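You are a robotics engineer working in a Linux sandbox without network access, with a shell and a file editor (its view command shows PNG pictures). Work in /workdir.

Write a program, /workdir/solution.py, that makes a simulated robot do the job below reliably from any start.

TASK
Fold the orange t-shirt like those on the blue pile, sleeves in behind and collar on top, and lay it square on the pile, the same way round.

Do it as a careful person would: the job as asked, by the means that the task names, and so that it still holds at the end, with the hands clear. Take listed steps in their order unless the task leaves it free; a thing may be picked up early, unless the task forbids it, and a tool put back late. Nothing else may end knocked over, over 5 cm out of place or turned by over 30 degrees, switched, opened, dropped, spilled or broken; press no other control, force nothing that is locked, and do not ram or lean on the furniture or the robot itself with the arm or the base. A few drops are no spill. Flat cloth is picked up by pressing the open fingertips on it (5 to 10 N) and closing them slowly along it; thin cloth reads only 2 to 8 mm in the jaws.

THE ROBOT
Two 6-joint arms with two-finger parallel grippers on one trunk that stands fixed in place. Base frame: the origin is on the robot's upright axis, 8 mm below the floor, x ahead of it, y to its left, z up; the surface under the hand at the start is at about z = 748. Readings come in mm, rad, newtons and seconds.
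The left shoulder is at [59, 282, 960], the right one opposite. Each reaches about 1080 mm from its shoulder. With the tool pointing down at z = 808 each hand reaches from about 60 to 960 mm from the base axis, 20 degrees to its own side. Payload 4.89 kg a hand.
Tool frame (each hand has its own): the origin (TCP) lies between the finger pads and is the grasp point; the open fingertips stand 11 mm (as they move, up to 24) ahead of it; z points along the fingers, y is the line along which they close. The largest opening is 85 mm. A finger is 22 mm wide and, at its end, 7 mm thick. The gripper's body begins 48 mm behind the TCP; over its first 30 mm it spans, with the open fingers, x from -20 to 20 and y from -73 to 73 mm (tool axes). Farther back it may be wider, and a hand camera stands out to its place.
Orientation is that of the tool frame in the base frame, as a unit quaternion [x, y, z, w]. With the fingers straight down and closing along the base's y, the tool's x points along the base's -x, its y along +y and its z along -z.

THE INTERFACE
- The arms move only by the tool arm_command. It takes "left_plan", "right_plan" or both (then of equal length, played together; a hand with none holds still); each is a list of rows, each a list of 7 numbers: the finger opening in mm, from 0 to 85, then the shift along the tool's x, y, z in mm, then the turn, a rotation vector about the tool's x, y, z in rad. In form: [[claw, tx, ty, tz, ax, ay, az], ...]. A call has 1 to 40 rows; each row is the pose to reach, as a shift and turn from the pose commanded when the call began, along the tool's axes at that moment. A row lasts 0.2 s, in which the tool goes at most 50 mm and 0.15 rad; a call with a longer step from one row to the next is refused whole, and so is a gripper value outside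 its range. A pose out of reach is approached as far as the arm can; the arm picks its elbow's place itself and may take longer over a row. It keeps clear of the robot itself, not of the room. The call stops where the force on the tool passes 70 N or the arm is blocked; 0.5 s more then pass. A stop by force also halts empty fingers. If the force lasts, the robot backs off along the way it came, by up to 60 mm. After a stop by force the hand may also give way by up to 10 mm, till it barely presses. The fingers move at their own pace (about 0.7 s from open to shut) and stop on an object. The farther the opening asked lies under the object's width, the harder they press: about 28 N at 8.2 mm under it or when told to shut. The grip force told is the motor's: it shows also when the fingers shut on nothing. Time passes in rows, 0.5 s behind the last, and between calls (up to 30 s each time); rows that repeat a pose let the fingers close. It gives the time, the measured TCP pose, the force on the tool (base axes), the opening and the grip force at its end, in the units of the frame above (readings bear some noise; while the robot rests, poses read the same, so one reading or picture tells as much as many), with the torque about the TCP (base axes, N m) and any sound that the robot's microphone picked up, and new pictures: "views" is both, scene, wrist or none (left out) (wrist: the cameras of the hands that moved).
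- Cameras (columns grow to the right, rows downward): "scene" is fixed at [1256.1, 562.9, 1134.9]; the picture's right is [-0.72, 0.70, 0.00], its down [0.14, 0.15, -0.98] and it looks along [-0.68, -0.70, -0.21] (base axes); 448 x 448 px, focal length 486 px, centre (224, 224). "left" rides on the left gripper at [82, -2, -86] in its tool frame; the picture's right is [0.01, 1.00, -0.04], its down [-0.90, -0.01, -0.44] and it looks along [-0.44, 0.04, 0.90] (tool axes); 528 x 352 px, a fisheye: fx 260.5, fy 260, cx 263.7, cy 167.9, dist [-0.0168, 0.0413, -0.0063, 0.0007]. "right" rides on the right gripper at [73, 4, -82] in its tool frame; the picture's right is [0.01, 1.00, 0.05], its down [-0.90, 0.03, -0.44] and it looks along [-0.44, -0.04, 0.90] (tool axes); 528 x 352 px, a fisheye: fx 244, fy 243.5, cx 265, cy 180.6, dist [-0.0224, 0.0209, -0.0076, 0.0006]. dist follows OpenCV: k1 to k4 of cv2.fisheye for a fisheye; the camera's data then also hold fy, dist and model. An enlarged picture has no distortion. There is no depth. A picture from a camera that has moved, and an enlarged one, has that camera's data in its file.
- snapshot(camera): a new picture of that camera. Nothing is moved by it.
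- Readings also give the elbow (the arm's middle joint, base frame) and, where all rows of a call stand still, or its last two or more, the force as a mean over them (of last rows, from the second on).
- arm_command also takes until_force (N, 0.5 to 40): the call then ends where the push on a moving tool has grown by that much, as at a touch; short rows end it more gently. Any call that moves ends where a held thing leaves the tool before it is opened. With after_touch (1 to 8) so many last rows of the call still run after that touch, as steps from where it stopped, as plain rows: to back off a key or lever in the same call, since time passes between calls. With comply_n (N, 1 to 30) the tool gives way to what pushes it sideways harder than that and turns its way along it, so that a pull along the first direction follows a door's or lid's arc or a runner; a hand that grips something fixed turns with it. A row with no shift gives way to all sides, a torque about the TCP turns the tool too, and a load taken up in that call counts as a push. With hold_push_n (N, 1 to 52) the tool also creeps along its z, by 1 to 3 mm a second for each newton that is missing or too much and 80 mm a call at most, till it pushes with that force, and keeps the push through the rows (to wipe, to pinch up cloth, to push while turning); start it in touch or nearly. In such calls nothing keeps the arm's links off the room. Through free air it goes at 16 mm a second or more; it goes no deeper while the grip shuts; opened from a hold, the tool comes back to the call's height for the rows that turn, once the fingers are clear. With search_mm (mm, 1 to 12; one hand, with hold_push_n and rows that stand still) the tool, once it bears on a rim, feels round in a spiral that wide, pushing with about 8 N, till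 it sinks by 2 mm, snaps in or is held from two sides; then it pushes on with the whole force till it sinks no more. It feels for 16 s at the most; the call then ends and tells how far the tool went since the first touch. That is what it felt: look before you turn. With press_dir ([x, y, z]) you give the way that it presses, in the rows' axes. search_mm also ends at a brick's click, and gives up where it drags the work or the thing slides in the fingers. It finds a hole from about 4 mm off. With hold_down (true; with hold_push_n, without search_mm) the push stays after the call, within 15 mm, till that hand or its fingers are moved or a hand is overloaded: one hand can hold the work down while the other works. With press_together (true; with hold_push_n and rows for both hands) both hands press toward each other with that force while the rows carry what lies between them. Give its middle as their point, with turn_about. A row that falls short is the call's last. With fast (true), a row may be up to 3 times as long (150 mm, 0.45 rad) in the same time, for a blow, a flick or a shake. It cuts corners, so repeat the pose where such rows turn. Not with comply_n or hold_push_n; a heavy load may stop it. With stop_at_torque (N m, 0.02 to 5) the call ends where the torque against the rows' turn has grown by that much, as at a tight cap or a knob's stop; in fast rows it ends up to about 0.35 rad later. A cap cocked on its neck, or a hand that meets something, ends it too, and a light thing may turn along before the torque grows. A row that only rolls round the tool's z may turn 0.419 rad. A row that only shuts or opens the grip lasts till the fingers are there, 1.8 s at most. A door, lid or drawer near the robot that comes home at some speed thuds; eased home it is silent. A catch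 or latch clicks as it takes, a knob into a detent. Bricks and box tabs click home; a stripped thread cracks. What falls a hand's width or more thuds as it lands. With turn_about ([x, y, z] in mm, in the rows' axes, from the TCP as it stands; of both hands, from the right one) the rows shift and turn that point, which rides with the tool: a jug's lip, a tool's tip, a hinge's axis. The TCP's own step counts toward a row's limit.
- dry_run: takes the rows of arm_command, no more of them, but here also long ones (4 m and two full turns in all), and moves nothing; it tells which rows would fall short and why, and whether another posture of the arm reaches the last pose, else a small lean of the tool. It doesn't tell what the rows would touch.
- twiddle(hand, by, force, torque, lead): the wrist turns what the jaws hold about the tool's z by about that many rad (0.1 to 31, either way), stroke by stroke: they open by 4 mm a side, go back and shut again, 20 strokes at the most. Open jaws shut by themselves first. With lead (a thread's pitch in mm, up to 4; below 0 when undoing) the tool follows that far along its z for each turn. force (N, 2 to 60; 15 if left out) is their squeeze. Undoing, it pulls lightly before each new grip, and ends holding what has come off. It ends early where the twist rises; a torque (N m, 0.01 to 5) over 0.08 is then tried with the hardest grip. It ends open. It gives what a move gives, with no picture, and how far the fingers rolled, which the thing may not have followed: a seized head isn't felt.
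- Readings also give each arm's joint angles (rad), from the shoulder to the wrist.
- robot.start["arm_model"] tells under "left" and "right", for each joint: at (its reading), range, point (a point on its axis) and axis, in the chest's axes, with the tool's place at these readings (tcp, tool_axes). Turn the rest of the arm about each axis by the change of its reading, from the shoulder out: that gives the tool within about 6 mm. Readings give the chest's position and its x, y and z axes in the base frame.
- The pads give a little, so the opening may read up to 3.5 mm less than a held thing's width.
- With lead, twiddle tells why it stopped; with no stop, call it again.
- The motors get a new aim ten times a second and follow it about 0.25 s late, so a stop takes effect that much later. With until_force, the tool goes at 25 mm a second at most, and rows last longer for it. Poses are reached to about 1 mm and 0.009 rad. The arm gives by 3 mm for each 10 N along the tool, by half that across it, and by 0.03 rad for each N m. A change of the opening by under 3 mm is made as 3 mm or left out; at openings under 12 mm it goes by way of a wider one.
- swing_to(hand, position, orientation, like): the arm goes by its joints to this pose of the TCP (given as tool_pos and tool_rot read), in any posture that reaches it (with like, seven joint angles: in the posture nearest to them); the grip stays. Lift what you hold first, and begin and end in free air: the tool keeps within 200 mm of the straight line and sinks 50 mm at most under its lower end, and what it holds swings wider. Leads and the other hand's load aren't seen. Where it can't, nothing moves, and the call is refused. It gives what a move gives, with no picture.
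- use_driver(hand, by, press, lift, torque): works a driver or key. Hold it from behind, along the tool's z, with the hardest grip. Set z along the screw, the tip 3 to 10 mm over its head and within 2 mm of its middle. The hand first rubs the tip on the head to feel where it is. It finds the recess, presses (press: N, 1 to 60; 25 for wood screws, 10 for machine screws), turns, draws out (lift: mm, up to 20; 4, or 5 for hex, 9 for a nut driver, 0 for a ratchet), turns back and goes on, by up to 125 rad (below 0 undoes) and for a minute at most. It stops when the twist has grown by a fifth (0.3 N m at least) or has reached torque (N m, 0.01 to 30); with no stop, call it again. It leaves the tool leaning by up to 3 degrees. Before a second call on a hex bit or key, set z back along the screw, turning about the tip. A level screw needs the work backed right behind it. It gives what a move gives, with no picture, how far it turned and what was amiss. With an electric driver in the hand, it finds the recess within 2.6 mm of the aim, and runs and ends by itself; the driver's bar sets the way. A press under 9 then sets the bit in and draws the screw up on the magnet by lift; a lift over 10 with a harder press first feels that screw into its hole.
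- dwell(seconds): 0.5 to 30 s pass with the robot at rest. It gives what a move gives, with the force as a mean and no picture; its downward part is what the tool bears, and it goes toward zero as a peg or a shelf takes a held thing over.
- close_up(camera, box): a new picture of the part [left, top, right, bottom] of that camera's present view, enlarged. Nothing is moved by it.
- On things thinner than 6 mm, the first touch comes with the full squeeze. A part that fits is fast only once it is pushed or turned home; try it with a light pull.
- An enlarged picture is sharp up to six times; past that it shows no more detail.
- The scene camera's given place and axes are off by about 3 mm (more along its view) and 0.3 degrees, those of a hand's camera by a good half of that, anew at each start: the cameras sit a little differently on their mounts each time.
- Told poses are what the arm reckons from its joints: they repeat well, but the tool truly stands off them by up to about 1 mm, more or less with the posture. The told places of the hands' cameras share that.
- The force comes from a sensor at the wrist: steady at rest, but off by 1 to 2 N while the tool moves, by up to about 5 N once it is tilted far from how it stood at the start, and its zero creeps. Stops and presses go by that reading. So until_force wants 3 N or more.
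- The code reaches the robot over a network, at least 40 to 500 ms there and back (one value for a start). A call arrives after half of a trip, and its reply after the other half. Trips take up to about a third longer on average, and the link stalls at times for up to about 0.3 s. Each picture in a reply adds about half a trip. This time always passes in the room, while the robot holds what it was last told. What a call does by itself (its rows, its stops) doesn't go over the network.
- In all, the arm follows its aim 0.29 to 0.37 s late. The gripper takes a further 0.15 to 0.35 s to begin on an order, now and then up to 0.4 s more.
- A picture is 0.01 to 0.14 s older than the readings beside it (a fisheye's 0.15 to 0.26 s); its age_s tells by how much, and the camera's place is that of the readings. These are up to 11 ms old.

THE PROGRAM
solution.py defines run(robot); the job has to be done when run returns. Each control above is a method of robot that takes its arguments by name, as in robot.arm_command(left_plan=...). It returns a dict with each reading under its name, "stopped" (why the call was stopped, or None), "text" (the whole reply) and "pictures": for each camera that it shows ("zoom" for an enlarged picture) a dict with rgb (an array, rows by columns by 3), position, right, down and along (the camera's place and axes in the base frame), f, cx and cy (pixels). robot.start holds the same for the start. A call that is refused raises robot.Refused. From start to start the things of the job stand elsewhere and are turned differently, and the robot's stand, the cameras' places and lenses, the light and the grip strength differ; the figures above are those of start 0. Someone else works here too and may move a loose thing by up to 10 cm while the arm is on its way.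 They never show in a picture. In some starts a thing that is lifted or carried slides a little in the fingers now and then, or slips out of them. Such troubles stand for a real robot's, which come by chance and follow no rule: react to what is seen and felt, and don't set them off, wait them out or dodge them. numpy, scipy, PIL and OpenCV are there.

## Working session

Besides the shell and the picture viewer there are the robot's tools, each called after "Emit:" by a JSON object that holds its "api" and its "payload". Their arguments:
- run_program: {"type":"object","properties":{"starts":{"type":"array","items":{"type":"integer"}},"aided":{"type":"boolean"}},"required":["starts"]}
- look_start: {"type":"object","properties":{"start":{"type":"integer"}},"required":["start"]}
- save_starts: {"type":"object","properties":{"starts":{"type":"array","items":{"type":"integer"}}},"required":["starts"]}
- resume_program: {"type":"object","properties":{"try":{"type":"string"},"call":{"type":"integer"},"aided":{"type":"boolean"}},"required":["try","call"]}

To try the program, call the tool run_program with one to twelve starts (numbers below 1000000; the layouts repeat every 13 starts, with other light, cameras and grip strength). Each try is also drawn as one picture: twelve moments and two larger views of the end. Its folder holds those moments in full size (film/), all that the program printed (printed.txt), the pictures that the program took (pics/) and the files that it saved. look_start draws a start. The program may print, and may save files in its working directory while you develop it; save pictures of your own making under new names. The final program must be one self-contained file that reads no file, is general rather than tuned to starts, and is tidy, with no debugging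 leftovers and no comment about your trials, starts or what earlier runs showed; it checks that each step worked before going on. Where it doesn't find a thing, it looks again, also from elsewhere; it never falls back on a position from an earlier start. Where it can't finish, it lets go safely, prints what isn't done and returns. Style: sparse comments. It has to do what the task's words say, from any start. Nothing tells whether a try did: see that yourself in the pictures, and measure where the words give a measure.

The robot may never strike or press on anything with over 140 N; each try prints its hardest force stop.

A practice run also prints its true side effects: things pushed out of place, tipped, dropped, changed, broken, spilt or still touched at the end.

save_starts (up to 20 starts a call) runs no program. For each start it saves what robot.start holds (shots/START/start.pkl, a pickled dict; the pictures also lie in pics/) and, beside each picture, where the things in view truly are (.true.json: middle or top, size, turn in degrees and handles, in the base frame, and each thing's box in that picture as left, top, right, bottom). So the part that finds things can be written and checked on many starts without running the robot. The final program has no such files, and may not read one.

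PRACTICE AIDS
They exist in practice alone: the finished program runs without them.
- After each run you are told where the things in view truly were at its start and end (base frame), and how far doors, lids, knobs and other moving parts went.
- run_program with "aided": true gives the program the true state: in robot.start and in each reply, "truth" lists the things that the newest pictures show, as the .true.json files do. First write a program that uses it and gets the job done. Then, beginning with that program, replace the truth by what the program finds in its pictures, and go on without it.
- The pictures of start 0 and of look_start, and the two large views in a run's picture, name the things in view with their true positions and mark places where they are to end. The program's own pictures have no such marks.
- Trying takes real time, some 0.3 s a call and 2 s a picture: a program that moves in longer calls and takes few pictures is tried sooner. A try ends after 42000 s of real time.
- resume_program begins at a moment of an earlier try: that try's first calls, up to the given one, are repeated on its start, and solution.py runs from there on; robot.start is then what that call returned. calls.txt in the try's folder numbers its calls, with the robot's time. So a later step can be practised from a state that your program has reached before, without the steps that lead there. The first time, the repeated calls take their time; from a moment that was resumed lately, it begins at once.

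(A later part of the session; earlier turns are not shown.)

```bash
cd /workdir; cat src/e_shirt.py src/f_eyes.py
```

```text
# ---------------------------------------------------------------- the shirt

# Half the outline of a flat t-shirt: (toward the collar, to the side) from between the collar's tips.
LENGTH, BODY = 438.0, 158.0
PROFILE = np.array([(-13, 0), (-12, 30), (0, 49), (-46, 135), (-112, 235), (-188, 197), (-176, BODY), (-LENGTH, BODY)])
PATTERN = resample(np.vstack([PROFILE, PROFILE[:0:-1] * [1, -1]]), 3.0)
HEM, WAIST = PATTERN[:, 0] < 2 - LENGTH, PATTERN[:, 0] < -240
SHOULDERS = (PATTERN[:, 0] > -60) & (abs(PATTERN[:, 1]) > 55)
TRUNK = np.array([(a, b) for a in np.linspace(25 - LENGTH, -65, 12) for b in (-132, -66, 0, 66, 132)])


def normals(loop, reach=3):
    return -left_of(unit(np.roll(loop, -reach, 0) - np.roll(loop, reach, 0)))


def filled(grid, loop):
    corners = np.round((loop - grid.low) / grid.cell)[:, ::-1].astype(np.int32)
    return cv2.fillPoly(np.zeros(grid.shape, np.uint8), [corners], 1) > 0


def cloth_mask(rgb, seen):
    """The orange patch in a raster of 1 mm, with its washed-out highlights."""
    tint = blur(warmth(rgb), 1.2)
    core = patch(tint, seen, 1.0, 0.5)
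    away = ndimage.distance_transform_edt(~core)
    bare = seen & (away > 14)
    if not core.any() or not bare.any():
        return core
    usual = np.median(tint[bare & (away < 60)])
    bare &= abs(tint - usual) < 0.12
    red, _, blue = np.moveaxis(blur(rgb, 1.2), -1, 0)
    possible = seen & (away < 120) & (blue < max(blue.max(), 245) - 6)
    washed = possible & (red > 249) & (tint > 1.3 * max(usual, 0) + 0.012)
    for reach in (70, 45, 25):
        ground = (blur(tint * bare, reach) + 1e-3 * usual) / (blur(bare, reach) + 1e-3)
        bare &= tint < ground + 0.025
    tint = (tint - ground) * possible
    bright = min(np.median(red[core]), 225)
    faintest = np.where(red > 0.85 * bright, 0.06, 0.17)
    mask = (tint > np.maximum(faintest, 0.45 * ndimage.maximum_filter(tint, 11))) & (away < 40)
    glare = ndimage.binary_erosion(tint > 0.04, iterations=2) & (red > bright)
    glare = ndimage.binary_dilation(ndimage.binary_opening(glare & ~core, iterations=3), iterations=2)
    washed = ndimage.binary_opening(washed, iterations=5)
    mask = ndimage.binary_opening(ndimage.binary_closing(mask | core | glare | washed, iterations=4), iterations=2)
    return largest(blur(ndimage.binary_propagation(core, mask=mask), 2) > 0.5)


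class Frame(namedtuple("Frame", "origin angle")):
    def own(self, points):
        return turned(points - self.origin, -self.angle)

    def place(self, points):
        return turned(np.asarray(points, float), self.angle) + self.origin


class Sight:
    """The shirt's silhouette on the bench; glare may hide more of it where it is blind."""

    def __init__(self, grid, mask, views=(), blind=False):
        self.grid, self.views, self.blind = grid, views, blind
        self.trace(mask)

    def trace(self, mask):
        grid = self.grid
        self.mask, self.depth, self.outline = mask, grid.depth(mask), grid.outline(mask)
        self.normals = normals(self.outline)
        self.cut = self.outline[:, 0] < 11
        self.tree = cKDTree(np.c_[self.outline, 22 * self.normals][~self.cut])
        self.cloth = grid.points[::8, ::8][mask[::8, ::8]]
        self.middle, self.area = self.cloth.mean(0), mask.sum() * grid.cell ** 2

    def complete(self, expected):
        """Adds the part of the expected region that glare hides."""
        if (self.blind & expected & ~self.mask).sum() > 400:
            self.trace(largest(ndimage.binary_closing(self.mask | (self.blind & expected), iterations=4)))

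    def trunk(self, frame, half=0.0, sides=()):
        """The region below the shoulders of a shirt whose given sides are folded in to that half width."""
        a, b = np.moveaxis(frame.own(self.grid.points), -1, 0)
        return (a > 6 - LENGTH) & (a < -65) & (abs(b) < np.where(np.isin(np.sign(b), sides), half - 3, BODY - 12))

    def inside(self, points):
        return self.grid.sample(self.depth, points)

    def snap(self, point, inset):
        """The nearest place that lies so far inside the outline."""
        ring = self.grid.points[abs(self.depth - min(inset, self.depth.max())) < 0.8]
        return ring[norm(ring - point).argmin()]

    def nearest(self, frame, points, facing):
        """For points of a pattern, how far the like-facing outline is, and where."""
        apart, index = self.tree.query(np.c_[frame.place(points), 22 * turned(facing, frame.angle)])
        return apart, self.tree.data[index, :2]

    def align(self, frame, points, facing):
        for slack in (20, 14, 10, 8, 7, 7):
            apart, seen = self.nearest(frame, points, facing)
            placed, way = frame.place(points), turned(facing, frame.angle)
            pivot = placed.mean(0)
            terms = np.c_[way, (left_of(placed - pivot) * way).sum(1) / 100]
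            weighted = terms.T / (1 + (apart / slack) ** 2) ** 2
            du, dv, turn = np.linalg.solve(weighted @ terms + np.eye(3), weighted @ ((seen - placed) * way).sum(1))
            frame = Frame(pivot + [du, dv] + turned(frame.origin - pivot, turn / 100), wrap(frame.angle + turn / 100))
        return frame

    def fit(self, pattern, leeway=np.pi):
        """Where the pattern shares the most outline with the silhouette, its collar about toward the robot."""
        facing, sheet = normals(pattern), Grid((-700, -500), (300, 500), 5.0)
        beyond = -sheet.depth(filled(sheet, pattern))
        seen, seen_facing = self.outline[~self.cut][::3], self.normals[~self.cut][::3]
        guesses = []
        for angle in np.pi + np.arange(-leeway, leeway, 0.105):
            i, j = np.nonzero(seen_facing @ turned(facing[::3], angle).T > 0.95)
            origins = seen[i] - turned(pattern[::3], angle)[j]
            votes, us, vs = np.histogram2d(*origins.T, bins=[np.arange(c - 700, c + 700, 10) for c in self.middle])
            votes = blur(votes, 1.0)
            for k, m in np.argwhere((votes == ndimage.maximum_filter(votes, 7)) & (votes > 0.7 * votes.max())):
                guesses.append((votes[k, m], us[k] + 5, vs[m] + 5, angle))

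        def merit(frame):
            shared = 3 * np.exp(-(self.nearest(frame, pattern, facing)[0] / 10) ** 2).sum()
            return shared - self.area * np.clip(sheet.sample(beyond, frame.own(self.cloth)) / 20, 0, 1).mean() / 60

        frames = [self.align(Frame(np.array([u, v]), angle), pattern[::2], facing[::2])
                  for _, u, v, angle in sorted(guesses)[-40:]]
        return max(frames, key=merit)

    def match(self, frame, part=slice(None)):
        """The share of that part of the flat shirt's outline which the silhouette follows."""
        points, facing = PATTERN[part], normals(PATTERN)[part]
        return np.mean(self.nearest(self.align(frame, points, facing), points, facing)[0] < 12)

    def extent(self, frame, start, way):
        """How far the cloth reaches along a line in the frame."""
        steps = np.arange(300.0)
        return np.argmax(self.inside(frame.place(np.array(start) + steps[:, None] * np.array(way))) < 0) - 0.5

    def edges(self, frame, stations):
        """How far the cloth reaches to either side of the frame's axis at these places along it."""
        return {side: np.array([self.extent(frame, (a, 0), (0, side)) for a in stations]) for side in (1, -1)}

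    def hem(self, frame):
        """The middle of the hem's edge, in the frame."""
        a = 90 - LENGTH - np.median([self.extent(frame, (90 - LENGTH, b), (-1, 0)) for b in range(-60, 61, 20)])
        edges = self.edges(frame, a + np.array([30, 45, 60]))
        return np.array([a, np.median(edges[1] - edges[-1]) / 2])

    def collar(self, frame, width):
        """The middle of the collar's edge, found by fitting that much of the shirt's top near the frame."""
        top = ~WAIST & (abs(PATTERN[:, 1]) < width / 2)
        edge = PATTERN[top], normals(PATTERN)[top]
        fits = [self.align(Frame(frame.place([0, b]), frame.angle), *edge) for b in range(-30, 31, 10)]
        return min(fits, key=lambda fit: np.minimum(self.nearest(fit, *edge)[0], 15).mean()).place([-15, 0])

    def spine(self, half, sides):
        """The frame that runs from the hem to the collar of a shirt whose sides are folded in to that half width."""
        beyond = np.max([-half + 0 * PATTERN[:, 1], *(side * PATTERN[:, 1] - half for side in sides)], 0)
        frame = self.fit(resample(PATTERN[beyond < 0], 3.0), 1.0)
        self.complete(self.trunk(frame, half, sides))
        collar = frame.place([-15, 0]) if self.cut.sum() > 22 else self.collar(frame, 220)
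        hem = self.hem(frame)
        if len(sides) == 1:
            hem[1] = sides[0] * (np.median(self.edges(frame, hem[0] + np.array([30, 60, 90]))[sides[0]]) - half)
        along = unit(collar - frame.place(hem))
        return Frame(collar + 15 * along, bearing(along))

    def neckline(self, frame):
        """How plainly a front neckline shows below the collar: the step in brightness that runs all round it."""
        fan = towards(np.pi + np.linspace(-1.25, 1.25, 36))[:, None] * np.arange(14.0, 70.0)[:, None]
        points = frame.place(fan + [-30, 0])
        steps = []
        for rgb, _ in self.views:
            light = blur(np.log(self.grid.sample(rgb[..., 1], points) + 10), 1.0)
            rise = (light[:, 4:] - light[:, :-4]) * (self.inside(points) > 5)[:, 4:]
            steps.append(np.percentile(abs(rise).max(1), 30))
        return np.mean(steps)

    def oblong(self, angle):
        """The rectangle round the folded shirt, whose collar points about along the angle."""
        angle += wrap(fit_oblong(self.outline, 0.0).angle - angle, np.pi / 2)
        p = turned(self.outline, -angle)
        return Oblong(turned((p.max(0) + p.min(0)) / 2, angle), angle, np.ptp(p, axis=0), 0.0)

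    def packet(self, angle):
        """The same, with what glare hides of it added to the silhouette."""
        packet, points = self.oblong(angle), self.grid.points
        self.complete((packet.inside(points) > 5) & (packet.own(points)[..., 0] < packet.size[0] / 2 - 22))
        return self.oblong(angle)

    def flaws(self, pile, change=(0.0, 0.0)):
        """What keeps the folded shirt from being like those on the pile, and by how many mm, once its size has changed."""
        packet = self.packet(pile.angle)
        outline, facing = packet.own(self.outline), turned(self.normals, -packet.angle)
        collar = self.collar(Frame(packet.place([packet.size[0] / 2, 0]), packet.angle), 150)
        jut = max((outline @ way).max() - np.median((outline @ way)[facing @ way > 0.7]) for way in ((0, 1), (0, -1), (-1, 0)))
        excess = packet.size + change - pile.size
        checks = {"it is too small": -excess.min() - 15, "it is too large": excess.max() - 25,
                  "it is not square": 200 * (0.84 - self.area / packet.size.prod()), "something sticks out": jut - 15,
                  "its collar is off the middle": abs(packet.own(collar)[1]) - 22}
        return {flaw: by for flaw, by in checks.items() if by > 0}

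    def tucks(self, oblong):
        """For each side on which the folded shirt sticks out, the pushes (start, end) that bring it in line."""
        outline, facing, pushes = oblong.own(self.outline), turned(self.normals, -oblong.angle), []
        for side in (1, -1):
            out = side * outline[:, 1]
            line = min(np.percentile(out[side * facing[:, 1] > 0.7], 35), oblong.size[1] / 2 + 4)
            if out.max() > line + 12:
                span = outline[out > line + 6, 0]
                stations = np.linspace(span.min(), span.max(), 3 + 2 * int(np.ptp(span) / 26))[1::2]
                pushes.append(np.array([[(a, side * (out.max() + 22)), (a, side * (line - 6))] for a in stations]))
        return pushes

    def tips(self):
        """The two ends of the silhouette, the one farther from the bench's edge first."""
        apart = norm(self.outline[:, None] - self.outline)
        ends = self.outline[list(np.unravel_index(apart.argmax(), apart.shape))]
        return ends[np.argsort(-ends[:, 0])]

    def sleeve(self):
        """The corner next to the deepest notch, which is taken for an armpit, and the point farthest from it."""
        corners = np.sort(ConvexHull(self.outline).vertices)
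        best, cuff = 25.0, None
        for a, b in zip(corners, [*corners[1:], corners[0] + len(self.outline)]):
            bay = self.outline.take(range(a, b + 1), 0, mode="wrap")
            depth = (bay - bay[0]) @ left_of(unit(bay[-1] - bay[0]))
            if depth.max() > best:
                best, cuff = depth.max(), bay[0 if 2 * depth.argmax() < len(bay) else -1]
        return None if cuff is None else np.array([cuff, self.outline[norm(self.outline - cuff).argmax()]])

    def near_corners(self):
        return self.outline[(self.outline @ towards(np.pi + np.array([-0.8, 0.8])).T).argmax(0)]


class Eyes:
    def __init__(self, robot, arms, bench):
        self.robot, self.arms, self.bench = robot, arms, bench
        self.posts, self.blue = {}, None

    def picture(self, hand, wide=None, points=None):
        """A hand camera's picture or, given its wide one, an enlargement that holds the points."""
        if wide is None:
            pic = self.robot.snapshot(camera=hand)["pictures"][hand]
        else:
            px = project(wide, self.bench.world(points))
            frame = np.array(wide["rgb"].shape[1::-1])
            half = np.clip(np.ptp(px, axis=0).max() / 2 + 10, 30, frame.min() / 2)
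            middle = np.clip((px.max(0) + px.min(0)) / 2, half, frame - half)
            box = [int(round(c)) for c in (*(middle - half), *(middle + half))]
            pic = self.robot.close_up(camera=hand, box=box)["pictures"]["zoom"]
        tcp, rot = self.arms.measured(hand)
        return {**pic, "tcp": tcp, "axes": rot.as_matrix(), "opening": self.arms.opening(hand)}

    def post(self, hand, wish, far):
        """The reachable place nearest to the wish from which the camera sees the bench as far as u = far."""
        shifts = np.array(list(itertools.product(range(-360, 121, 30), range(-300, 301, 50), [0])), float)
        for tip in wish + shifts[np.argsort(norm(shifts))]:
            pitch = 0.0
            for _ in range(4):
                eye = tip[[0, 2]] + turned(np.array([-80.0, 108.0]), pitch)
                pitch = max(0.0, np.arctan2(far - eye[0], eye[1]) - 0.53)
            if self.arms.shape(hand, tip, 0.0, [pitch, 0.0])[1] == 0:
                return Aim(tip, 0.0, 85.0, np.array([pitch, 0.0]))
        raise Setback("there is no place to look from")

    def overview(self, grid):
        pics = [self.picture(h) for h in HANDS]
        return pics, [self.bench.from_above(pic, grid, 0.0) for pic in pics]

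    def patches(self, views, sign):
        """The orange (sign 1) or blue (sign -1) patch in each view."""
        grid = self.bench.grid
        top = (grid.points[..., 0] > 8) & (grid.points[..., 0] < 560)
        return [patch(sign * blur(warmth(rgb), 1), seen & top, grid.cell, 0.3 - 0.1 * sign) for rgb, seen in views]

    def common(self, masks):
        both = np.all(masks, 0)
        mask = both if both.sum() * self.bench.grid.cell ** 2 > 8000 else max(masks, key=np.sum)
        return mask if mask.sum() * self.bench.grid.cell ** 2 > 8000 else None

    def find_bench(self):
        arms, bench, grid = self.arms, self.bench, self.bench.grid
        floor = Grid((250, -700), (1150, 700), 2.5)
        arms.move({h: Aim(xyz(arms.now(h).tip, max(arms.now(h).tip[2], 330.0))) for h in HANDS}, tolerance=40)
        for x, pitch, yaw in ((500, 0.25, 0.0), (440, 0.1, 0.4), (520, 0.4, -0.4)):
            bench.origin, bench.angle = np.array([0.0, 0.0, bench.origin[2]]), 0.0
            arms.move({h: Aim(np.array([x, 160 * SIDE[h], 540.0]), yaw, 85.0, pitch * towards(yaw)) for h in HANDS},
                      tolerance=40)
            pics, views = self.overview(floor)
            edge = find_edge(views, floor)
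            if edge is None:
                continue
            bench.origin, bench.angle = xyz(edge[1] * towards(edge[0]), bench.origin[2]), edge[0]
            views = [bench.from_above(pic, grid, 25.0) for pic in pics]
            shirt, pile = (self.common(self.patches(views, sign)) for sign in (1, -1))
            if shirt is not None and pile is not None:
                break
        else:
            raise Setback("the bench with the orange shirt and the blue pile is not to be seen")
        shift = np.array([0.0, grid.points[shirt][:, 1].mean()])
        bench.origin = bench.world(xyz(shift, 0.0))
        bench.pile = fit_oblong(grid.outline(pile) - shift, 55.0)
        bench.end = bench.pile.middle[1] + 243 * np.sign(bench.pile.middle[1])
        self.posts = {h: self.post(h, np.array([40.0, 150 * SIDE[h], 530.0]), 560) for h in HANDS}
        self.feel_bench(self.scan()[1])
        arms.move(self.posts)
        edge = find_edge(self.overview(grid)[1], grid)
        if edge and abs(edge[1]) < 40:
            bench.origin, bench.angle = bench.world(xyz(edge[1] * towards(edge[0]), 0.0)), bench.angle + edge[0]
        self.look_at_pile()
        self.feel_pile()
        self.look_at_pile()

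    def feel(self, hand, spot, high, low):
        arms, yaw = self.arms, self.arms.ahead(hand, spot)
        arms.move({hand: Aim(xyz(spot, high + 90), yaw, 0.0), OTHER[hand]: arms.rest(OTHER[hand])},
                  {hand: Aim(xyz(spot, high))})
        if arms.move({hand: Aim(xyz(spot, low), lean=arms.now(hand).lean)}, step=2.5, tolerance=60, until_force=3.0):
            raise Setback("nothing was felt under the hand")
        height = arms.now(hand).tip[2]
        arms.move({hand: Aim(xyz(spot, high + 110))})
        return height

    def feel_bench(self, shirt):
        arms, bench, grid = self.arms, self.bench, self.bench.grid
        bare = np.minimum.reduce([bench.room - 20, -grid.depth(shirt), 1.5 * grid.points[..., 0]])
        heights = {}
        for h in HANDS:
            merit = np.minimum(bare, 70) + 0.3 * np.minimum(arms.spare(h, grid.points), 140) - 0.05 * norm(grid.points)
            heights[h] = self.feel(h, grid.points.reshape(-1, 2)[merit.argmax()], 35.0, -50.0)
        mean = np.mean(list(heights.values()))
        bench.origin = bench.origin + mean * UP
        arms.bias = {h: heights[h] - mean for h in HANDS}
        self.posts = {h: self.post(h, np.array([40.0, 150 * SIDE[h], 530.0]), 560) for h in HANDS}

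    def pile_hand(self):
        return max(HANDS, key=lambda h: self.arms.spare(h, self.bench.pile.place([90, 0])))

    def feel_pile(self):
        bench = self.bench
        bench.pile = bench.pile._replace(height=self.feel(self.pile_hand(), bench.pile.middle, 110.0, 5.0))

    def scan(self):
        """Looks from both posts, brings the map of the bench up to date and finds the orange patch."""
        bench, grid = self.bench, self.bench.grid
        self.arms.move(self.posts, tolerance=25)
        pics, views = self.overview(grid)
        oranges, blues = self.patches(views, 1), self.patches(views, -1)
        if self.common(oranges) is None:
            raise Setback("the orange shirt is not to be seen on the bench")
        clear = (grid.depth(np.any(oranges + blues, 0)) < -22) & (grid.points[..., 0] > 14)
        clear &= ndimage.binary_erosion(views[0][1] & views[1][1], iterations=5)
        found = [find_clutter(rgb, clear, grid.cell) for rgb, _ in views]
        bench.clutter = np.where(clear, ndimage.binary_opening(np.all(found, 0), iterations=6), bench.clutter)
        bench.map_obstacles()
        return pics, np.any(oranges, 0)

    def look(self, height=5.0):
        bench = self.bench
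        pics, rough = self.scan()
        rim = bench.grid.outline(bench.grid.depth(rough) > -70)
        grid = Grid((-10, rim[:, 1].mean() - 400), (610, rim[:, 1].mean() + 400), 1.0)
        self.robot.dwell(seconds=2.5)  # lets the exposure follow
        return self.silhouette(grid, [bench.from_above(self.picture(h, wide, xyz(rim, 0.0)), grid, height)
                                      for h, wide in zip(HANDS, pics)])

    def glance(self, middle):
        """What the cameras see of the cloth round that place from where the hands are at work."""
        grid = Grid(middle - 190, middle + 190, 1.0)
        self.robot.dwell(seconds=2.0)
        return self.silhouette(grid, [self.bench.from_above(self.picture(h), grid, 6.0) for h in HANDS])

    @staticmethod
    def silhouette(grid, views):
        depth, glare, vivid = 0.0, np.any([seen for _, seen in views], 0), False
        for rgb, seen in views:
            mask = cloth_mask(rgb, seen & (grid.points[..., 0] > 6))
            blinded = ~mask & (blur(rgb.min(-1), 2) > 243)
            depth = depth + seen * np.where(blinded, 0.15, 1.0) * np.clip(grid.depth(mask), -30, 30)
            red = blur(rgb[..., 0], 2) * seen
            glare &= ~seen | (red > max(np.percentile(red, 99) - 15, 200))
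            vivid |= mask & (blur(warmth(rgb), 2) > 0.18)
        mask = largest(depth > 0)
        bays = grid.depth(grid.depth(mask) > -50) > 51
        mask = largest(mask | (bays & glare))
        if mask.sum() < 8000:
            raise Setback("the orange shirt is not to be seen")
        return Sight(grid, mask, views, glare & (grid.depth(vivid) < -18))

    def view_pile(self, lift, aside=0.0, height=400.0):
        pile, hand = self.bench.pile, self.pile_hand()
        self.arms.move({hand: self.post(hand, xyz(pile.place([0, aside]) + [10, 0], height), pile.middle[0] + 230),
                        OTHER[hand]: self.arms.rest(OTHER[hand])})
        grid = Grid(pile.middle - 260, pile.middle + 260, 1.0)
        self.robot.dwell(seconds=1.5)
        return grid, *self.bench.from_above(self.picture(hand), grid, pile.height + lift)

    def look_on_pile(self):
        """The shirt on the pile, and whether the pile has left its place below it."""
        grid, rgb, seen = self.view_pile(18.0)
        sight = self.silhouette(grid, [(rgb, seen)])
        blue = seen & (blur(warmth(rgb), 2) < self.blue) & (grid.points[..., 0] > 0)
        return sight, largest(blue & (self.bench.pile.inside(grid.points) < -28)).sum() > 1500

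    def droop(self, from_above):
        """How far cloth hangs down the pile's open side: seen from there, it stands out farther than from above."""
        pile, stations = self.bench.pile, range(-60, 61, 10)
        side = np.sign(pile.own(pile.middle * [1, 0])[1])
        grid, *view = self.view_pile(0.0, 340.0 * side, 240.0)
        slanted = self.silhouette(grid, [view])
        return 1.25 * np.sort(slanted.edges(pile, stations)[side] - from_above.edges(pile, stations)[side])[-2]

    def look_at_pile(self):
        bench = self.bench
        for _ in range(3):
            grid, rgb, seen = self.view_pile(-5.0)
            mask = patch(-blur(warmth(rgb), 1), seen & (grid.points[..., 0] > 0), grid.cell, 0.5)
            if mask.sum() < 8000:
                raise Setback("the blue pile is not to be seen")
            self.blue = np.percentile(blur(warmth(rgb), 2)[mask], 90)
            before, bench.pile = bench.pile, fit_oblong(grid.outline(mask), bench.pile.height)
            bench.map_obstacles()
            if norm(bench.pile.middle - before.middle) < 35:
                break
```

```bash
cd /workdir; cat src/a_geo.py src/c_arms.py; cat dev/hooks.py dev/t9.py dev/p.py dev/force.py
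```

```text
"""Spreads the crumpled orange t-shirt face down, folds it and lays it on the blue pile."""
import contextlib
import itertools
from collections import namedtuple

import cv2
import numpy as np
from scipy import ndimage
from scipy.spatial import ConvexHull, cKDTree
from scipy.spatial.transform import Rotation as Rot

HANDS = ("left", "right")
OTHER = {"left": "right", "right": "left"}
SIDE = {"left": 1.0, "right": -1.0}
UP = np.array([0.0, 0.0, 1.0])


class Setback(Exception):
    """A step did not work; the job goes on from a fresh look."""


def norm(v):
    return np.linalg.norm(v, axis=-1)


def unit(v):
    v = np.asarray(v, float)
    return v / (norm(v)[..., None] + 1e-9)


def towards(angle):
    return np.stack([np.cos(angle), np.sin(angle)], -1)


def bearing(v):
    return np.arctan2(v[..., 1], v[..., 0])


def left_of(v):
    return np.stack([-v[..., 1], v[..., 0]], -1)


def wrap(angle, period=2 * np.pi):
    return (angle + period / 2) % period - period / 2


def turned(v, angle):
    return v * np.cos(angle) + left_of(v) * np.sin(angle)


def xyz(p, z):
    p = np.asarray(p, float)
    return np.concatenate([p[..., :2], np.broadcast_to(z, p.shape[:-1])[..., None]], -1)


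def project(pic, points):
    d = np.asarray(points, float) - pic["position"]
    x, y, z = d @ pic["right"], d @ pic["down"], d @ pic["along"]
    if pic.get("model") == "fisheye":
        r = np.hypot(x, y) + 1e-9
        t = np.arctan2(r, z)
        scale = t * np.polyval([*pic["dist"][::-1], 1.0], t * t) / r
    else:
        scale = 1 / np.maximum(z, 1e-3)
    return np.stack([pic["cx"] + pic["f"] * x * scale,
                     pic["cy"] + pic.get("fy", pic["f"]) * y * scale], -1)


Aim = namedtuple("Aim", "tip yaw claw lean dip", defaults=(None,) * 5)
LEANS = np.array(list(itertools.product((-0.2, 0, 0.14, 0.27, 0.39, 0.5, 0.6, 0.7, 0.9, 1.15),
                                        (-0.45, -0.2, 0, 0.2, 0.45))))
PINCH_LEANS = np.array(list(itertools.product(np.linspace(-0.72, 0.72, 13), (-0.07, 0, 0.07, 0.14))))


class Arms:
    """Moves the fingertips in the bench's frame and picks leans that keep the arms clear.

    A leg maps a hand to its Aim; it may also give "step" (mm a row) or "rows" (at least so many).
    An Aim with a dip is a pinch: its jaws roll only as far as that lean, which lowers the outer finger.
    """

    def __init__(self, robot, bench):
        self.robot, self.bench, self.reply = robot, bench, robot.start
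        self.claw = {h: float(np.clip(self.opening(h), 0, 85)) for h in HANDS}
        self.sent = {h: self.measured(h) for h in HANDS}
        self.bias, self.margin, self.knocks = dict.fromkeys(HANDS, 0.0), -5.0, 0

    def opening(self, hand):
        return self.reply[hand + "_opening"]

    def holds(self, hand):
        return self.claw[hand] == 0 and self.opening(hand) > 1.0

    def measured(self, hand):
        return np.array(self.reply[hand + "_tool_pos"], float), Rot.from_quat(self.reply[hand + "_tool_rot"])

    def now(self, hand):
        tcp, rot = self.sent[hand]
        axes = rot.as_matrix()
        lean = unit(axes[:2, 2]) * np.arccos(np.clip(-axes[2, 2], -1, 1))
        tip = tcp - tip_to_tcp(axes) - self.bias[hand] * UP
        ahead = heading(hand, tip)
        yaw = ahead + wrap(-(orient(ahead, lean).inv() * rot).as_rotvec()[2])
        return Aim(self.bench.local(tip), yaw - self.bench.angle, self.claw[hand], turned(lean, -self.bench.angle))

    def pose(self, hand, tip, yaw, lean):
        rot = orient(yaw + self.bench.angle, turned(np.asarray(lean, float), self.bench.angle))
        return self.bench.world(tip) + self.bias[hand] * UP + tip_to_tcp(rot.as_matrix()), rot

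    def ahead(self, hand, p):
        return heading(hand, self.bench.world(xyz(p, 0.0))) - self.bench.angle

    def spare(self, hand, p):
        """How much farther than p the hand could reach on the bench."""
        return 1045.0 - norm((self.bench.world(xyz(p, 0.0)) - BASE[hand])[..., :2])

    def shape(self, hand, tip, yaw, lean):
        tcp, rot = self.pose(hand, tip, yaw, lean)
        balls, excess = arm_shape(hand, tcp, rot.as_matrix())
        balls = self.bench.local(balls)
        return balls, excess + self.bench.intrusion(balls[..., 1:, :], RADII[1:])

    def postures(self, hand, aim):
        """The leans that serve the aim, each with the arm's balls, its fault and its effort."""
        effort = 0.0
        if aim.lean is not None:
            lean = np.array([aim.lean], float)
        elif aim.dip is None:
            lean = turned(LEANS, self.ahead(hand, aim.tip))
        else:
            roll = aim.dip @ left_of(towards(aim.yaw))
            lean = turned(PINCH_LEANS * [1, np.copysign(1, roll)] + [0, roll], aim.yaw)
            effort = 60 * PINCH_LEANS[:, 1] ** 2
        return lean, *self.shape(hand, aim.tip, aim.yaw, lean), effort + norm(lean) ** 2 * (1.0 if aim.tip[2] < 70 else 0.3)

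    def cost(self, hand, aim):
        _, _, fault, effort = self.postures(hand, aim)
        return (2.0 * fault + effort).min()

    def waypoints(self, legs, at):
        points = []
        for leg in legs:
            goal = {}
            for h in HANDS:
                aim = leg.get(h, Aim())
                goal[h] = Aim(*(a if b is None else b for a, b in zip(at[h][:3], aim)), *aim[3:])
            apart = np.linspace(*(aims["left"].tip - aims["right"].tip for aims in (at, goal)), 20)
            count = int(np.ceil(max(1, norm(apart[-1] - apart[0]) / max(45, 0.8 * norm(apart).min()),
                                    *(norm(goal[h].tip - at[h].tip) / 135 for h in HANDS),
                                    *(abs(goal[h].yaw - at[h].yaw) / 0.7 for h in HANDS))))
            for k in np.arange(1, count + 1) / count:
                points.append({**leg, **{h: Aim(at[h].tip + k * (goal[h].tip - at[h].tip),
                                                at[h].yaw + k * (goal[h].yaw - at[h].yaw), goal[h].claw,
                                                goal[h].lean if k == 1 else None, goal[h].dip) for h in HANDS}})
            at = points[-1]
        return points

    def plan(self, legs, start=None):
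        """The waypoints with their leans, the worst fault (mm) that remains on the way, and its cost."""
        start = start or {h: self.now(h) for h in HANDS}
        points = self.waypoints(legs, start)
        before, leans = start, [[np.array([start[h].lean], float) for h in HANDS]]
        total, steps, faults = np.zeros((1, 1)), [], []
        for point in points:
            options, balls, excess, effort, change = [], [], [], [], []
            for h, earlier in zip(HANDS, leans[-1]):
                lean, shape, fault, strain = self.postures(h, point[h])
                way = norm(point[h].tip - before[h].tip) + 0.3 * norm(point[OTHER[h]].tip - before[OTHER[h]].tip)
                options.append(lean)
                balls.append(shape.reshape(-1, 3).astype(np.float32))
                excess.append(fault)
                effort.append(strain)
                change.append(norm(earlier[:, None] - lean) ** 2 * 150 / (way + 3))
            overlap = self.margin - self.gaps(*balls)
            fault = excess[0][:, None] + excess[1] + np.maximum(overlap, 0)
            first = total[:, None, :] + change[0][:, :, None]
            second = first.min(0)[:, :, None] + change[1][None]
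            total = second.min(1) + effort[0][:, None] + effort[1] + 2.0 * fault + 0.015 * np.maximum(overlap + 20, 0)
            steps.append((first.argmin(0), second.argmin(1)))
            faults.append(fault)
            leans.append(options)
            before = point
        i, j = np.unravel_index(total.argmin(), total.shape)
        worst = 0.0
        for point, options, fault, (first, second) in list(zip(points, leans[1:], faults, steps))[::-1]:
            worst = max(worst, fault[i, j])
            for h, lean in zip(HANDS, (options[0][i], options[1][j])):
                point[h] = point[h]._replace(lean=lean)
            j = second[i, j]
            i = first[i, j]
        return [start] + points, worst, total.min()

    @staticmethod
    def gaps(a, b):
        """The least room between the arms, for each posture of the one and of the other."""
        n = len(RADII)
        apart = np.sqrt(np.maximum((a * a).sum(1)[:, None] + (b * b).sum(1) - 2 * a @ b.T, 0))
        gap = (apart.reshape(len(a), -1, n) - BERTHS).min(2)
        return (gap.reshape(-1, n, gap.shape[1]) - BERTHS[:, None]).min(1)

    def easiest(self, ways):
        """Of several lists of legs, the one that suits the arms best, or None if none is clear."""
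        scored = [(cost, legs) for legs in ways for _, fault, cost in [self.plan(legs)] if fault < 6]
        return min(scored, key=lambda item: item[0])[1] if scored else None

    def rest(self, hand):
        """A place where an idle hand is out of the other's way."""
        for x, y in ((420, 470), (420, 400), (420, 330), (480, 280)):
            tip = xyz(self.bench.local(np.array([x, y * SIDE[hand], 0.0])), 330.0)
            if self.shape(hand, tip, self.ahead(hand, tip), [0.0, 0.0])[1] == 0:
                break
        return Aim(tip, self.ahead(hand, tip))

    def rows(self, points, step):
        rows = []
        for index, (a, b) in enumerate(zip(points, points[1:])):
            gap = min(self.gaps(*(self.shape(h, e[h].tip, e[h].yaw, e[h].lean)[0] for h in HANDS)).min() for e in (a, b))
            count, ways = b.get("rows", 1), []
            for h in HANDS:
                (p, r), (q, s) = (self.pose(h, e[h].tip, e[h].yaw, e[h].lean) for e in (a, b))
                ways.append(norm(q - p))
                count = max(count, norm(b[h].tip - a[h].tip) / b.get("step", step), (r.inv() * s).magnitude() / 0.135)
            # A row is cut short where one arm steps into the room that the other is just leaving.
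            count = max(count, max(ways) / 46.5, min(ways) / max(gap - self.margin, 12))
            count = int(np.ceil(count - 1e-6))
            for k in np.arange(1, count + 1) / count:
                poses = {h: self.pose(h, *(a[h][i] + k * (b[h][i] - a[h][i]) for i in (0, 1, 3))) for h in HANDS}
                rows.append({"after": index, **{h: (*poses[h], b[h].claw) for h in HANDS}})
        return rows

    def move(self, *legs, then=(), step=45.0, tolerance=12.0, **options):
        """Goes along the legs, leaning so that those of then can follow. False if a touch or a lost grip ends it."""
        points, fault, _ = self.plan([*legs, *({**leg, "later": True} for leg in then)])
        if fault > tolerance:
            raise Setback(f"the arms have no clear way, by {fault:.0f} mm")
        rows = self.rows([point for point in points if "later" not in point], step)
        for _ in range(len(rows) // 40 + 5):
            holding = [h for h in HANDS if self.holds(h)]
            why = self.send(rows[:40], options)
            played = np.argmin([sum(norm(row[h][0] - self.sent[h][0]) for h in HANDS) for row in rows[:40]]) if why else 40
            rows = rows[played:]
            if not rows:
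                return True
            if not why or ("left the tool" in why and all(self.holds(h) for h in holding)):
                continue
            if "left the tool" in why or "as much as was asked" in why:
                return False
            if "out of reach" not in why:
                self.back_off(points[rows[0]["after"]::-1])
            break
        raise Setback(why)

    def back_off(self, points):
        """After a knock, goes back by the waypoints that were passed."""
        self.knocks += 1
        points = [{h: point[h]._replace(claw=self.claw[h]) for h in HANDS} for point in points]
        self.send(self.rows([{h: self.now(h) for h in HANDS}, *points], 30.0)[:40], {})

    def send(self, rows, options):
        """Plays the rows and tells what stopped them, if anything."""
        plans = {}
        for h in HANDS:
            origin, back = self.sent[h][0], self.sent[h][1].inv()
            plan = np.array([[c, *back.apply(p - origin), *(back * r).as_rotvec()] for p, r, c in (row[h] for row in rows)])
            if np.abs(plan - [self.claw[h], 0, 0, 0, 0, 0, 0]).max() > 1e-3 or (h == "right" and not plans):
                plans[h + "_plan"] = plan.tolist()
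        self.reply = self.robot.arm_command(**plans, **options)
        why, text = self.reply["stopped"], self.reply["text"]
        if not why and "out of reach" in text and max(norm(rows[-1][h][0] - self.measured(h)[0]) for h in HANDS) > 7:
            why = "a pose is out of reach"
        if why and "the other arm" in text:
            self.margin += 7.0
        for h in HANDS:
            (p, r, claw), (q, s) = rows[-1][h], self.measured(h)
            if why:
                self.sent[h] = (q, s)
                shut = 0 in (self.claw[h], *(row[h][2] for row in rows)) and self.opening(h) < 14
                self.claw[h] = 0.0 if shut else float(np.clip(self.opening(h), 0, 85))
            else:
                pull = 0.5 if h + "_plan" in plans and self.bench.local(q)[2] > 60 and not self.holds(h) else 0.0
                self.sent[h] = (p + pull * (q - p), r * Rot.from_rotvec(pull * (r.inv() * s).as_rotvec()))
                self.claw[h] = claw
        return why


# ---- dev hooks
import pickle, time
_T0 = time.time()
_N = [0]; _L = [0]
_pic = Eyes.picture
def _picture(self, hand, wide=None, points=None):
    keep = {}
    class R:
        def __getattr__(s, name):
            def f(**k):
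                keep["r"] = getattr(robot, name)(**k)
                return keep["r"]
            return f
    robot, self.robot = self.robot, R()
    try:
        pic = _pic(self, hand, wide, points)
    finally:
        self.robot = robot
    _N[0] += 1
    tr = keep["r"].get("truth")
    tr = (tr["things"] if isinstance(tr, dict) else tr) if tr else []
    self.truth = next((o for o in tr if o["name"].startswith("orange")), getattr(self, "truth", None))
    pickle.dump({"pic": pic, "truth": tr, "origin": self.bench.origin, "angle": self.bench.angle}, open(f"p{_N[0]:03d}_{hand}{'' if wide is None else '_z'}.pkl", "wb"))
    return pic
Eyes.picture = _picture
_LOG = open("log.txt", "w")
def dbg(*a):
    print(*a, file=_LOG, flush=True)
_send = Arms.send
def _send2(self, rows, options):
    try:
        why = _send(self, rows, options)
        if why and "as much as was asked" not in why: dbg("   SETBACK", why[:120])
        return why
    finally:
        r = self.reply
        if 'out of reach' in r['text']: dbg('   SHORT', [l[:200] for l in r['text'].split('\n') if 'out of reach' in l])
        dbg(f"   t={r['t']} real={time.time()-_T0:.0f} n={len(rows)}", *[f"{h[0]}: {self.now(h).tip.round(1).tolist()} y={self.now(h).yaw:.2f} ln={self.now(h).lean.round(2).tolist()} e={norm(self.sent[h][0]-self.measured(h)[0]):.1f} F={r[h+'_ft_force']} o={r[h+'_opening']}" for h in HANDS],
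            [l[:100] for l in r["text"].split("\n") if "sound" in l or "heard" in l] or "")
Arms.send = _send2
def save_img(name, im):
    cv2.imwrite(name + ".png", np.ascontiguousarray(np.clip(im, 0, 255).astype(np.uint8)[::-1, ::-1, ::-1]))
def save_map(eyes, name="map"):
    b = eyes.bench
    pics, shirt = eyes.scan()
    im = np.mean([b.from_above(p, b.grid, 0.0)[0] * (0.5 + 0.5 * b.from_above(p, b.grid, 0.0)[1][..., None]) for p in pics], 0)
    for m, c in ((shirt, (255, 0, 255)), (b.clutter, (255, 0, 0)), (b.pile.inside(b.grid.points) > 0, (255, 255, 0)), (b.grid.points[..., 0] > 0, (0, 255, 0)), (norm(b.grid.points - b.pile.place([90, 0])) < 12, (255, 255, 0))):
        im[m & ~ndimage.binary_erosion(m)] = c
    save_img(name, im)
def guarded(f):
    def run(robot):
        import traceback
        try:
            f(robot)
        except Exception as e:
            dbg(traceback.format_exc())
            tb = traceback.extract_tb(e.__traceback__)
            print("EXC", type(e).__name__, str(e)[:100], [f"{t.name}:{t.lineno}" for t in tb[1:]])
    return run
_look = Eyes.look
def _look2(self, *a):
    s = _look(self, *a); _L[0] = _N[0]
    tr = getattr(self, "truth", None)
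    t = self.bench.local(np.array(tr["own_corners"] + [tr["neck"]], float)) if tr else None
    pickle.dump({"low": s.grid.low, "mask": s.mask, "n": _N[0], "truth": t, "open": tr and tr["lies_open"], "t": self.arms.reply["t"], "clutter": self.bench.clutter, "lane": self.bench.lane, "top": tr and tr["top_z"] - self.bench.origin[2]}, open(f"look{_N[0]:03d}.pkl", "wb"))
    dbg("LOOK", _N[0], "area", s.area, "open", tr and tr["lies_open"], "top", tr and round(tr["top_z"] - self.bench.origin[2]), "lane", self.bench.lane, None if t is None else t.round().astype(int).tolist())
    return s
Eyes.look = _look2
def save_bench(eyes):
    bench = eyes.bench
    pickle.dump(dict(origin=bench.origin, angle=bench.angle, end=bench.end, clutter=bench.clutter, pile=tuple(bench.pile), posts={h: tuple(a) for h, a in eyes.posts.items()}), open("bench.pkl", "wb"))
    dbg("BENCH", bench.origin.round(1), bench.angle, bench.pile)
def restore(eyes, run):
    d = pickle.load(open(f"/workdir/runs/{run}/bench.pkl", "rb")); b = eyes.bench
    b.origin, b.angle, b.end, b.clutter, b.pile = d["origin"], d["angle"], d["pile"][0][1] - 243, d["clutter"], Oblong(*d["pile"])
    eyes.posts = {h: Aim(*a) for h, a in d["posts"].items()}
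    b.map_obstacles(); save_bench(eyes)
def peek(hands, tag, cams=("scene", "right")):
    for c in cams:
        r = hands.arms.robot.snapshot(camera=c)
        cv2.imwrite(f"k_{int(hands.arms.reply['t']):04d}_{tag}_{c}.png", np.ascontiguousarray(r["pictures"][c]["rgb"][..., ::-1]))
    tr = r.get("truth")
    tr = (tr["things"] if isinstance(tr, dict) else tr) if tr else []
    dbg("PEEK", tag, [(o["name"][:8], hands.bench.local(np.array(o["centre"], float)).round().astype(int).tolist(), o.get("top_z") if o["name"].startswith("or") else "") for o in tr if "shirt" in o["name"]])

def mark(text, *items):
    dbg("MARK", text.strip())
    f = f"mark{_L[0]:03d}.pkl"
    import os
    old = pickle.load(open(f, "rb")) if os.path.exists(f) else ([], "")
    pickle.dump((old[0] + [(np.array(p), c, r) for p, c, r in items], old[1] + text + ("" if text.endswith("\n") else " ")), open(f, "wb"))
def final(job, sight):
    pile = job.bench.pile; p = pile.own(sight.outline); ob = sight.oblong(pile.angle)
    im = sight.views[0][0].copy(); m = pile.inside(sight.grid.points) > 0; im[m & ~ndimage.binary_erosion(m)] = (0, 255, 255)
    first = False
    h = job.eyes.pile_hand(); g = Grid(pile.middle - 160, pile.middle + 160, 0.8); z = job.eyes.picture(h, job.eyes.picture(h), xyz(g.points[::399, ::399].reshape(-1, 2), pile.height))
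    im = job.bench.from_above(z, g, pile.height + 15)[0]; m = pile.inside(g.points) > 0; im[m & ~ndimage.binary_erosion(m)] = (0, 255, 255); tr = getattr(job.eyes, "truth", None)
    save_img(f"fin{_N[0]:03d}", im); save_img("final", im); peek(job.hands, "end", ("scene",))
    t = f"FINAL far/left {(p.max(0) - pile.size / 2).round()} near/right {(-p.min(0) - pile.size / 2).round()} size {ob.size.round()} turn {np.degrees(wrap(ob.angle - pile.angle)):.0f}"
    t += f" top {tr['top_z'] - job.bench.origin[2] - pile.height:.0f}" if tr else ""
    dbg(t); first or print(t)
_survey = Job.survey
def _survey2(self):
    _survey(self); save_bench(self.eyes)
Job.survey = _survey2
PEEKS = False
_jaws = Hands.jaws
def _jaws2(self, hands, opening):
    if PEEKS and opening > 0: peek(self, "held", tuple(hands))
    _jaws(self, hands, opening)
    if PEEKS and opening > 0: peek(self, "open", tuple(hands))
Hands.jaws = _jaws2
CAP = 1150
_put_down = Hands.put_down
def _put_down2(self):
    _put_down(self)
    if self.arms.reply["t"] > CAP: raise RuntimeError("dev time cap")
Hands.put_down = _put_down2

def run(robot):
    job = Job(robot); restore(job.eyes, RUN); job.half = job.bench.pile.size[1] / 2 - 2
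    job.step, job.sides, job.shakes = getattr(job, STEP), SIDES, 2
    for _ in range(12):
        job.step()
        if job.step is None or job.step.__name__ == STOP: break
    job.hands.pat(b.pile, [(a, s * 45 * (-1) ** k, 12) for k, a in enumerate((-75, -37, 0, 37)) for s in (1, -1)], b.pile.height)
    sight, _ = job.eyes.look_on_pile(); final(job, sight); os.rename("final.png", "final5.png")
    job.hands.pat(b.pile, [(a, s * 34 * (-1) ** k, 8) for k, a in enumerate((-56, -18, 18, 56)) for s in (1, -1)], b.pile.height)
    sight, _ = job.eyes.look_on_pile(); final(job, sight); os.rename("final.png", "final6.png")
RUN, PIC, TOP = "044_start1005", "p048_right", 787.5

_droop = Eyes.droop
FORCED = []
def _droop2(self, s):
    d = _droop(self, s); t = self.bench.local(np.array(self.truth["own_corners"], float))[2:4]; p = self.bench.pile
    print(f"droop {d:.0f} tips", p.own(t[:, :2])[:, 1].round(), (t[:, 2] - p.height).round())
    if FORCED: return d
    FORCED.append(1)
    return 99.0
Eyes.droop = _droop2
_so = Job.start_over
def _so2(self, *a):
    FORCED.append(1)
    if self.fresh_starts: raise RuntimeError("would start over again")
    _so(self, *a)
Job.start_over = _so2
CAP = 1350
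```

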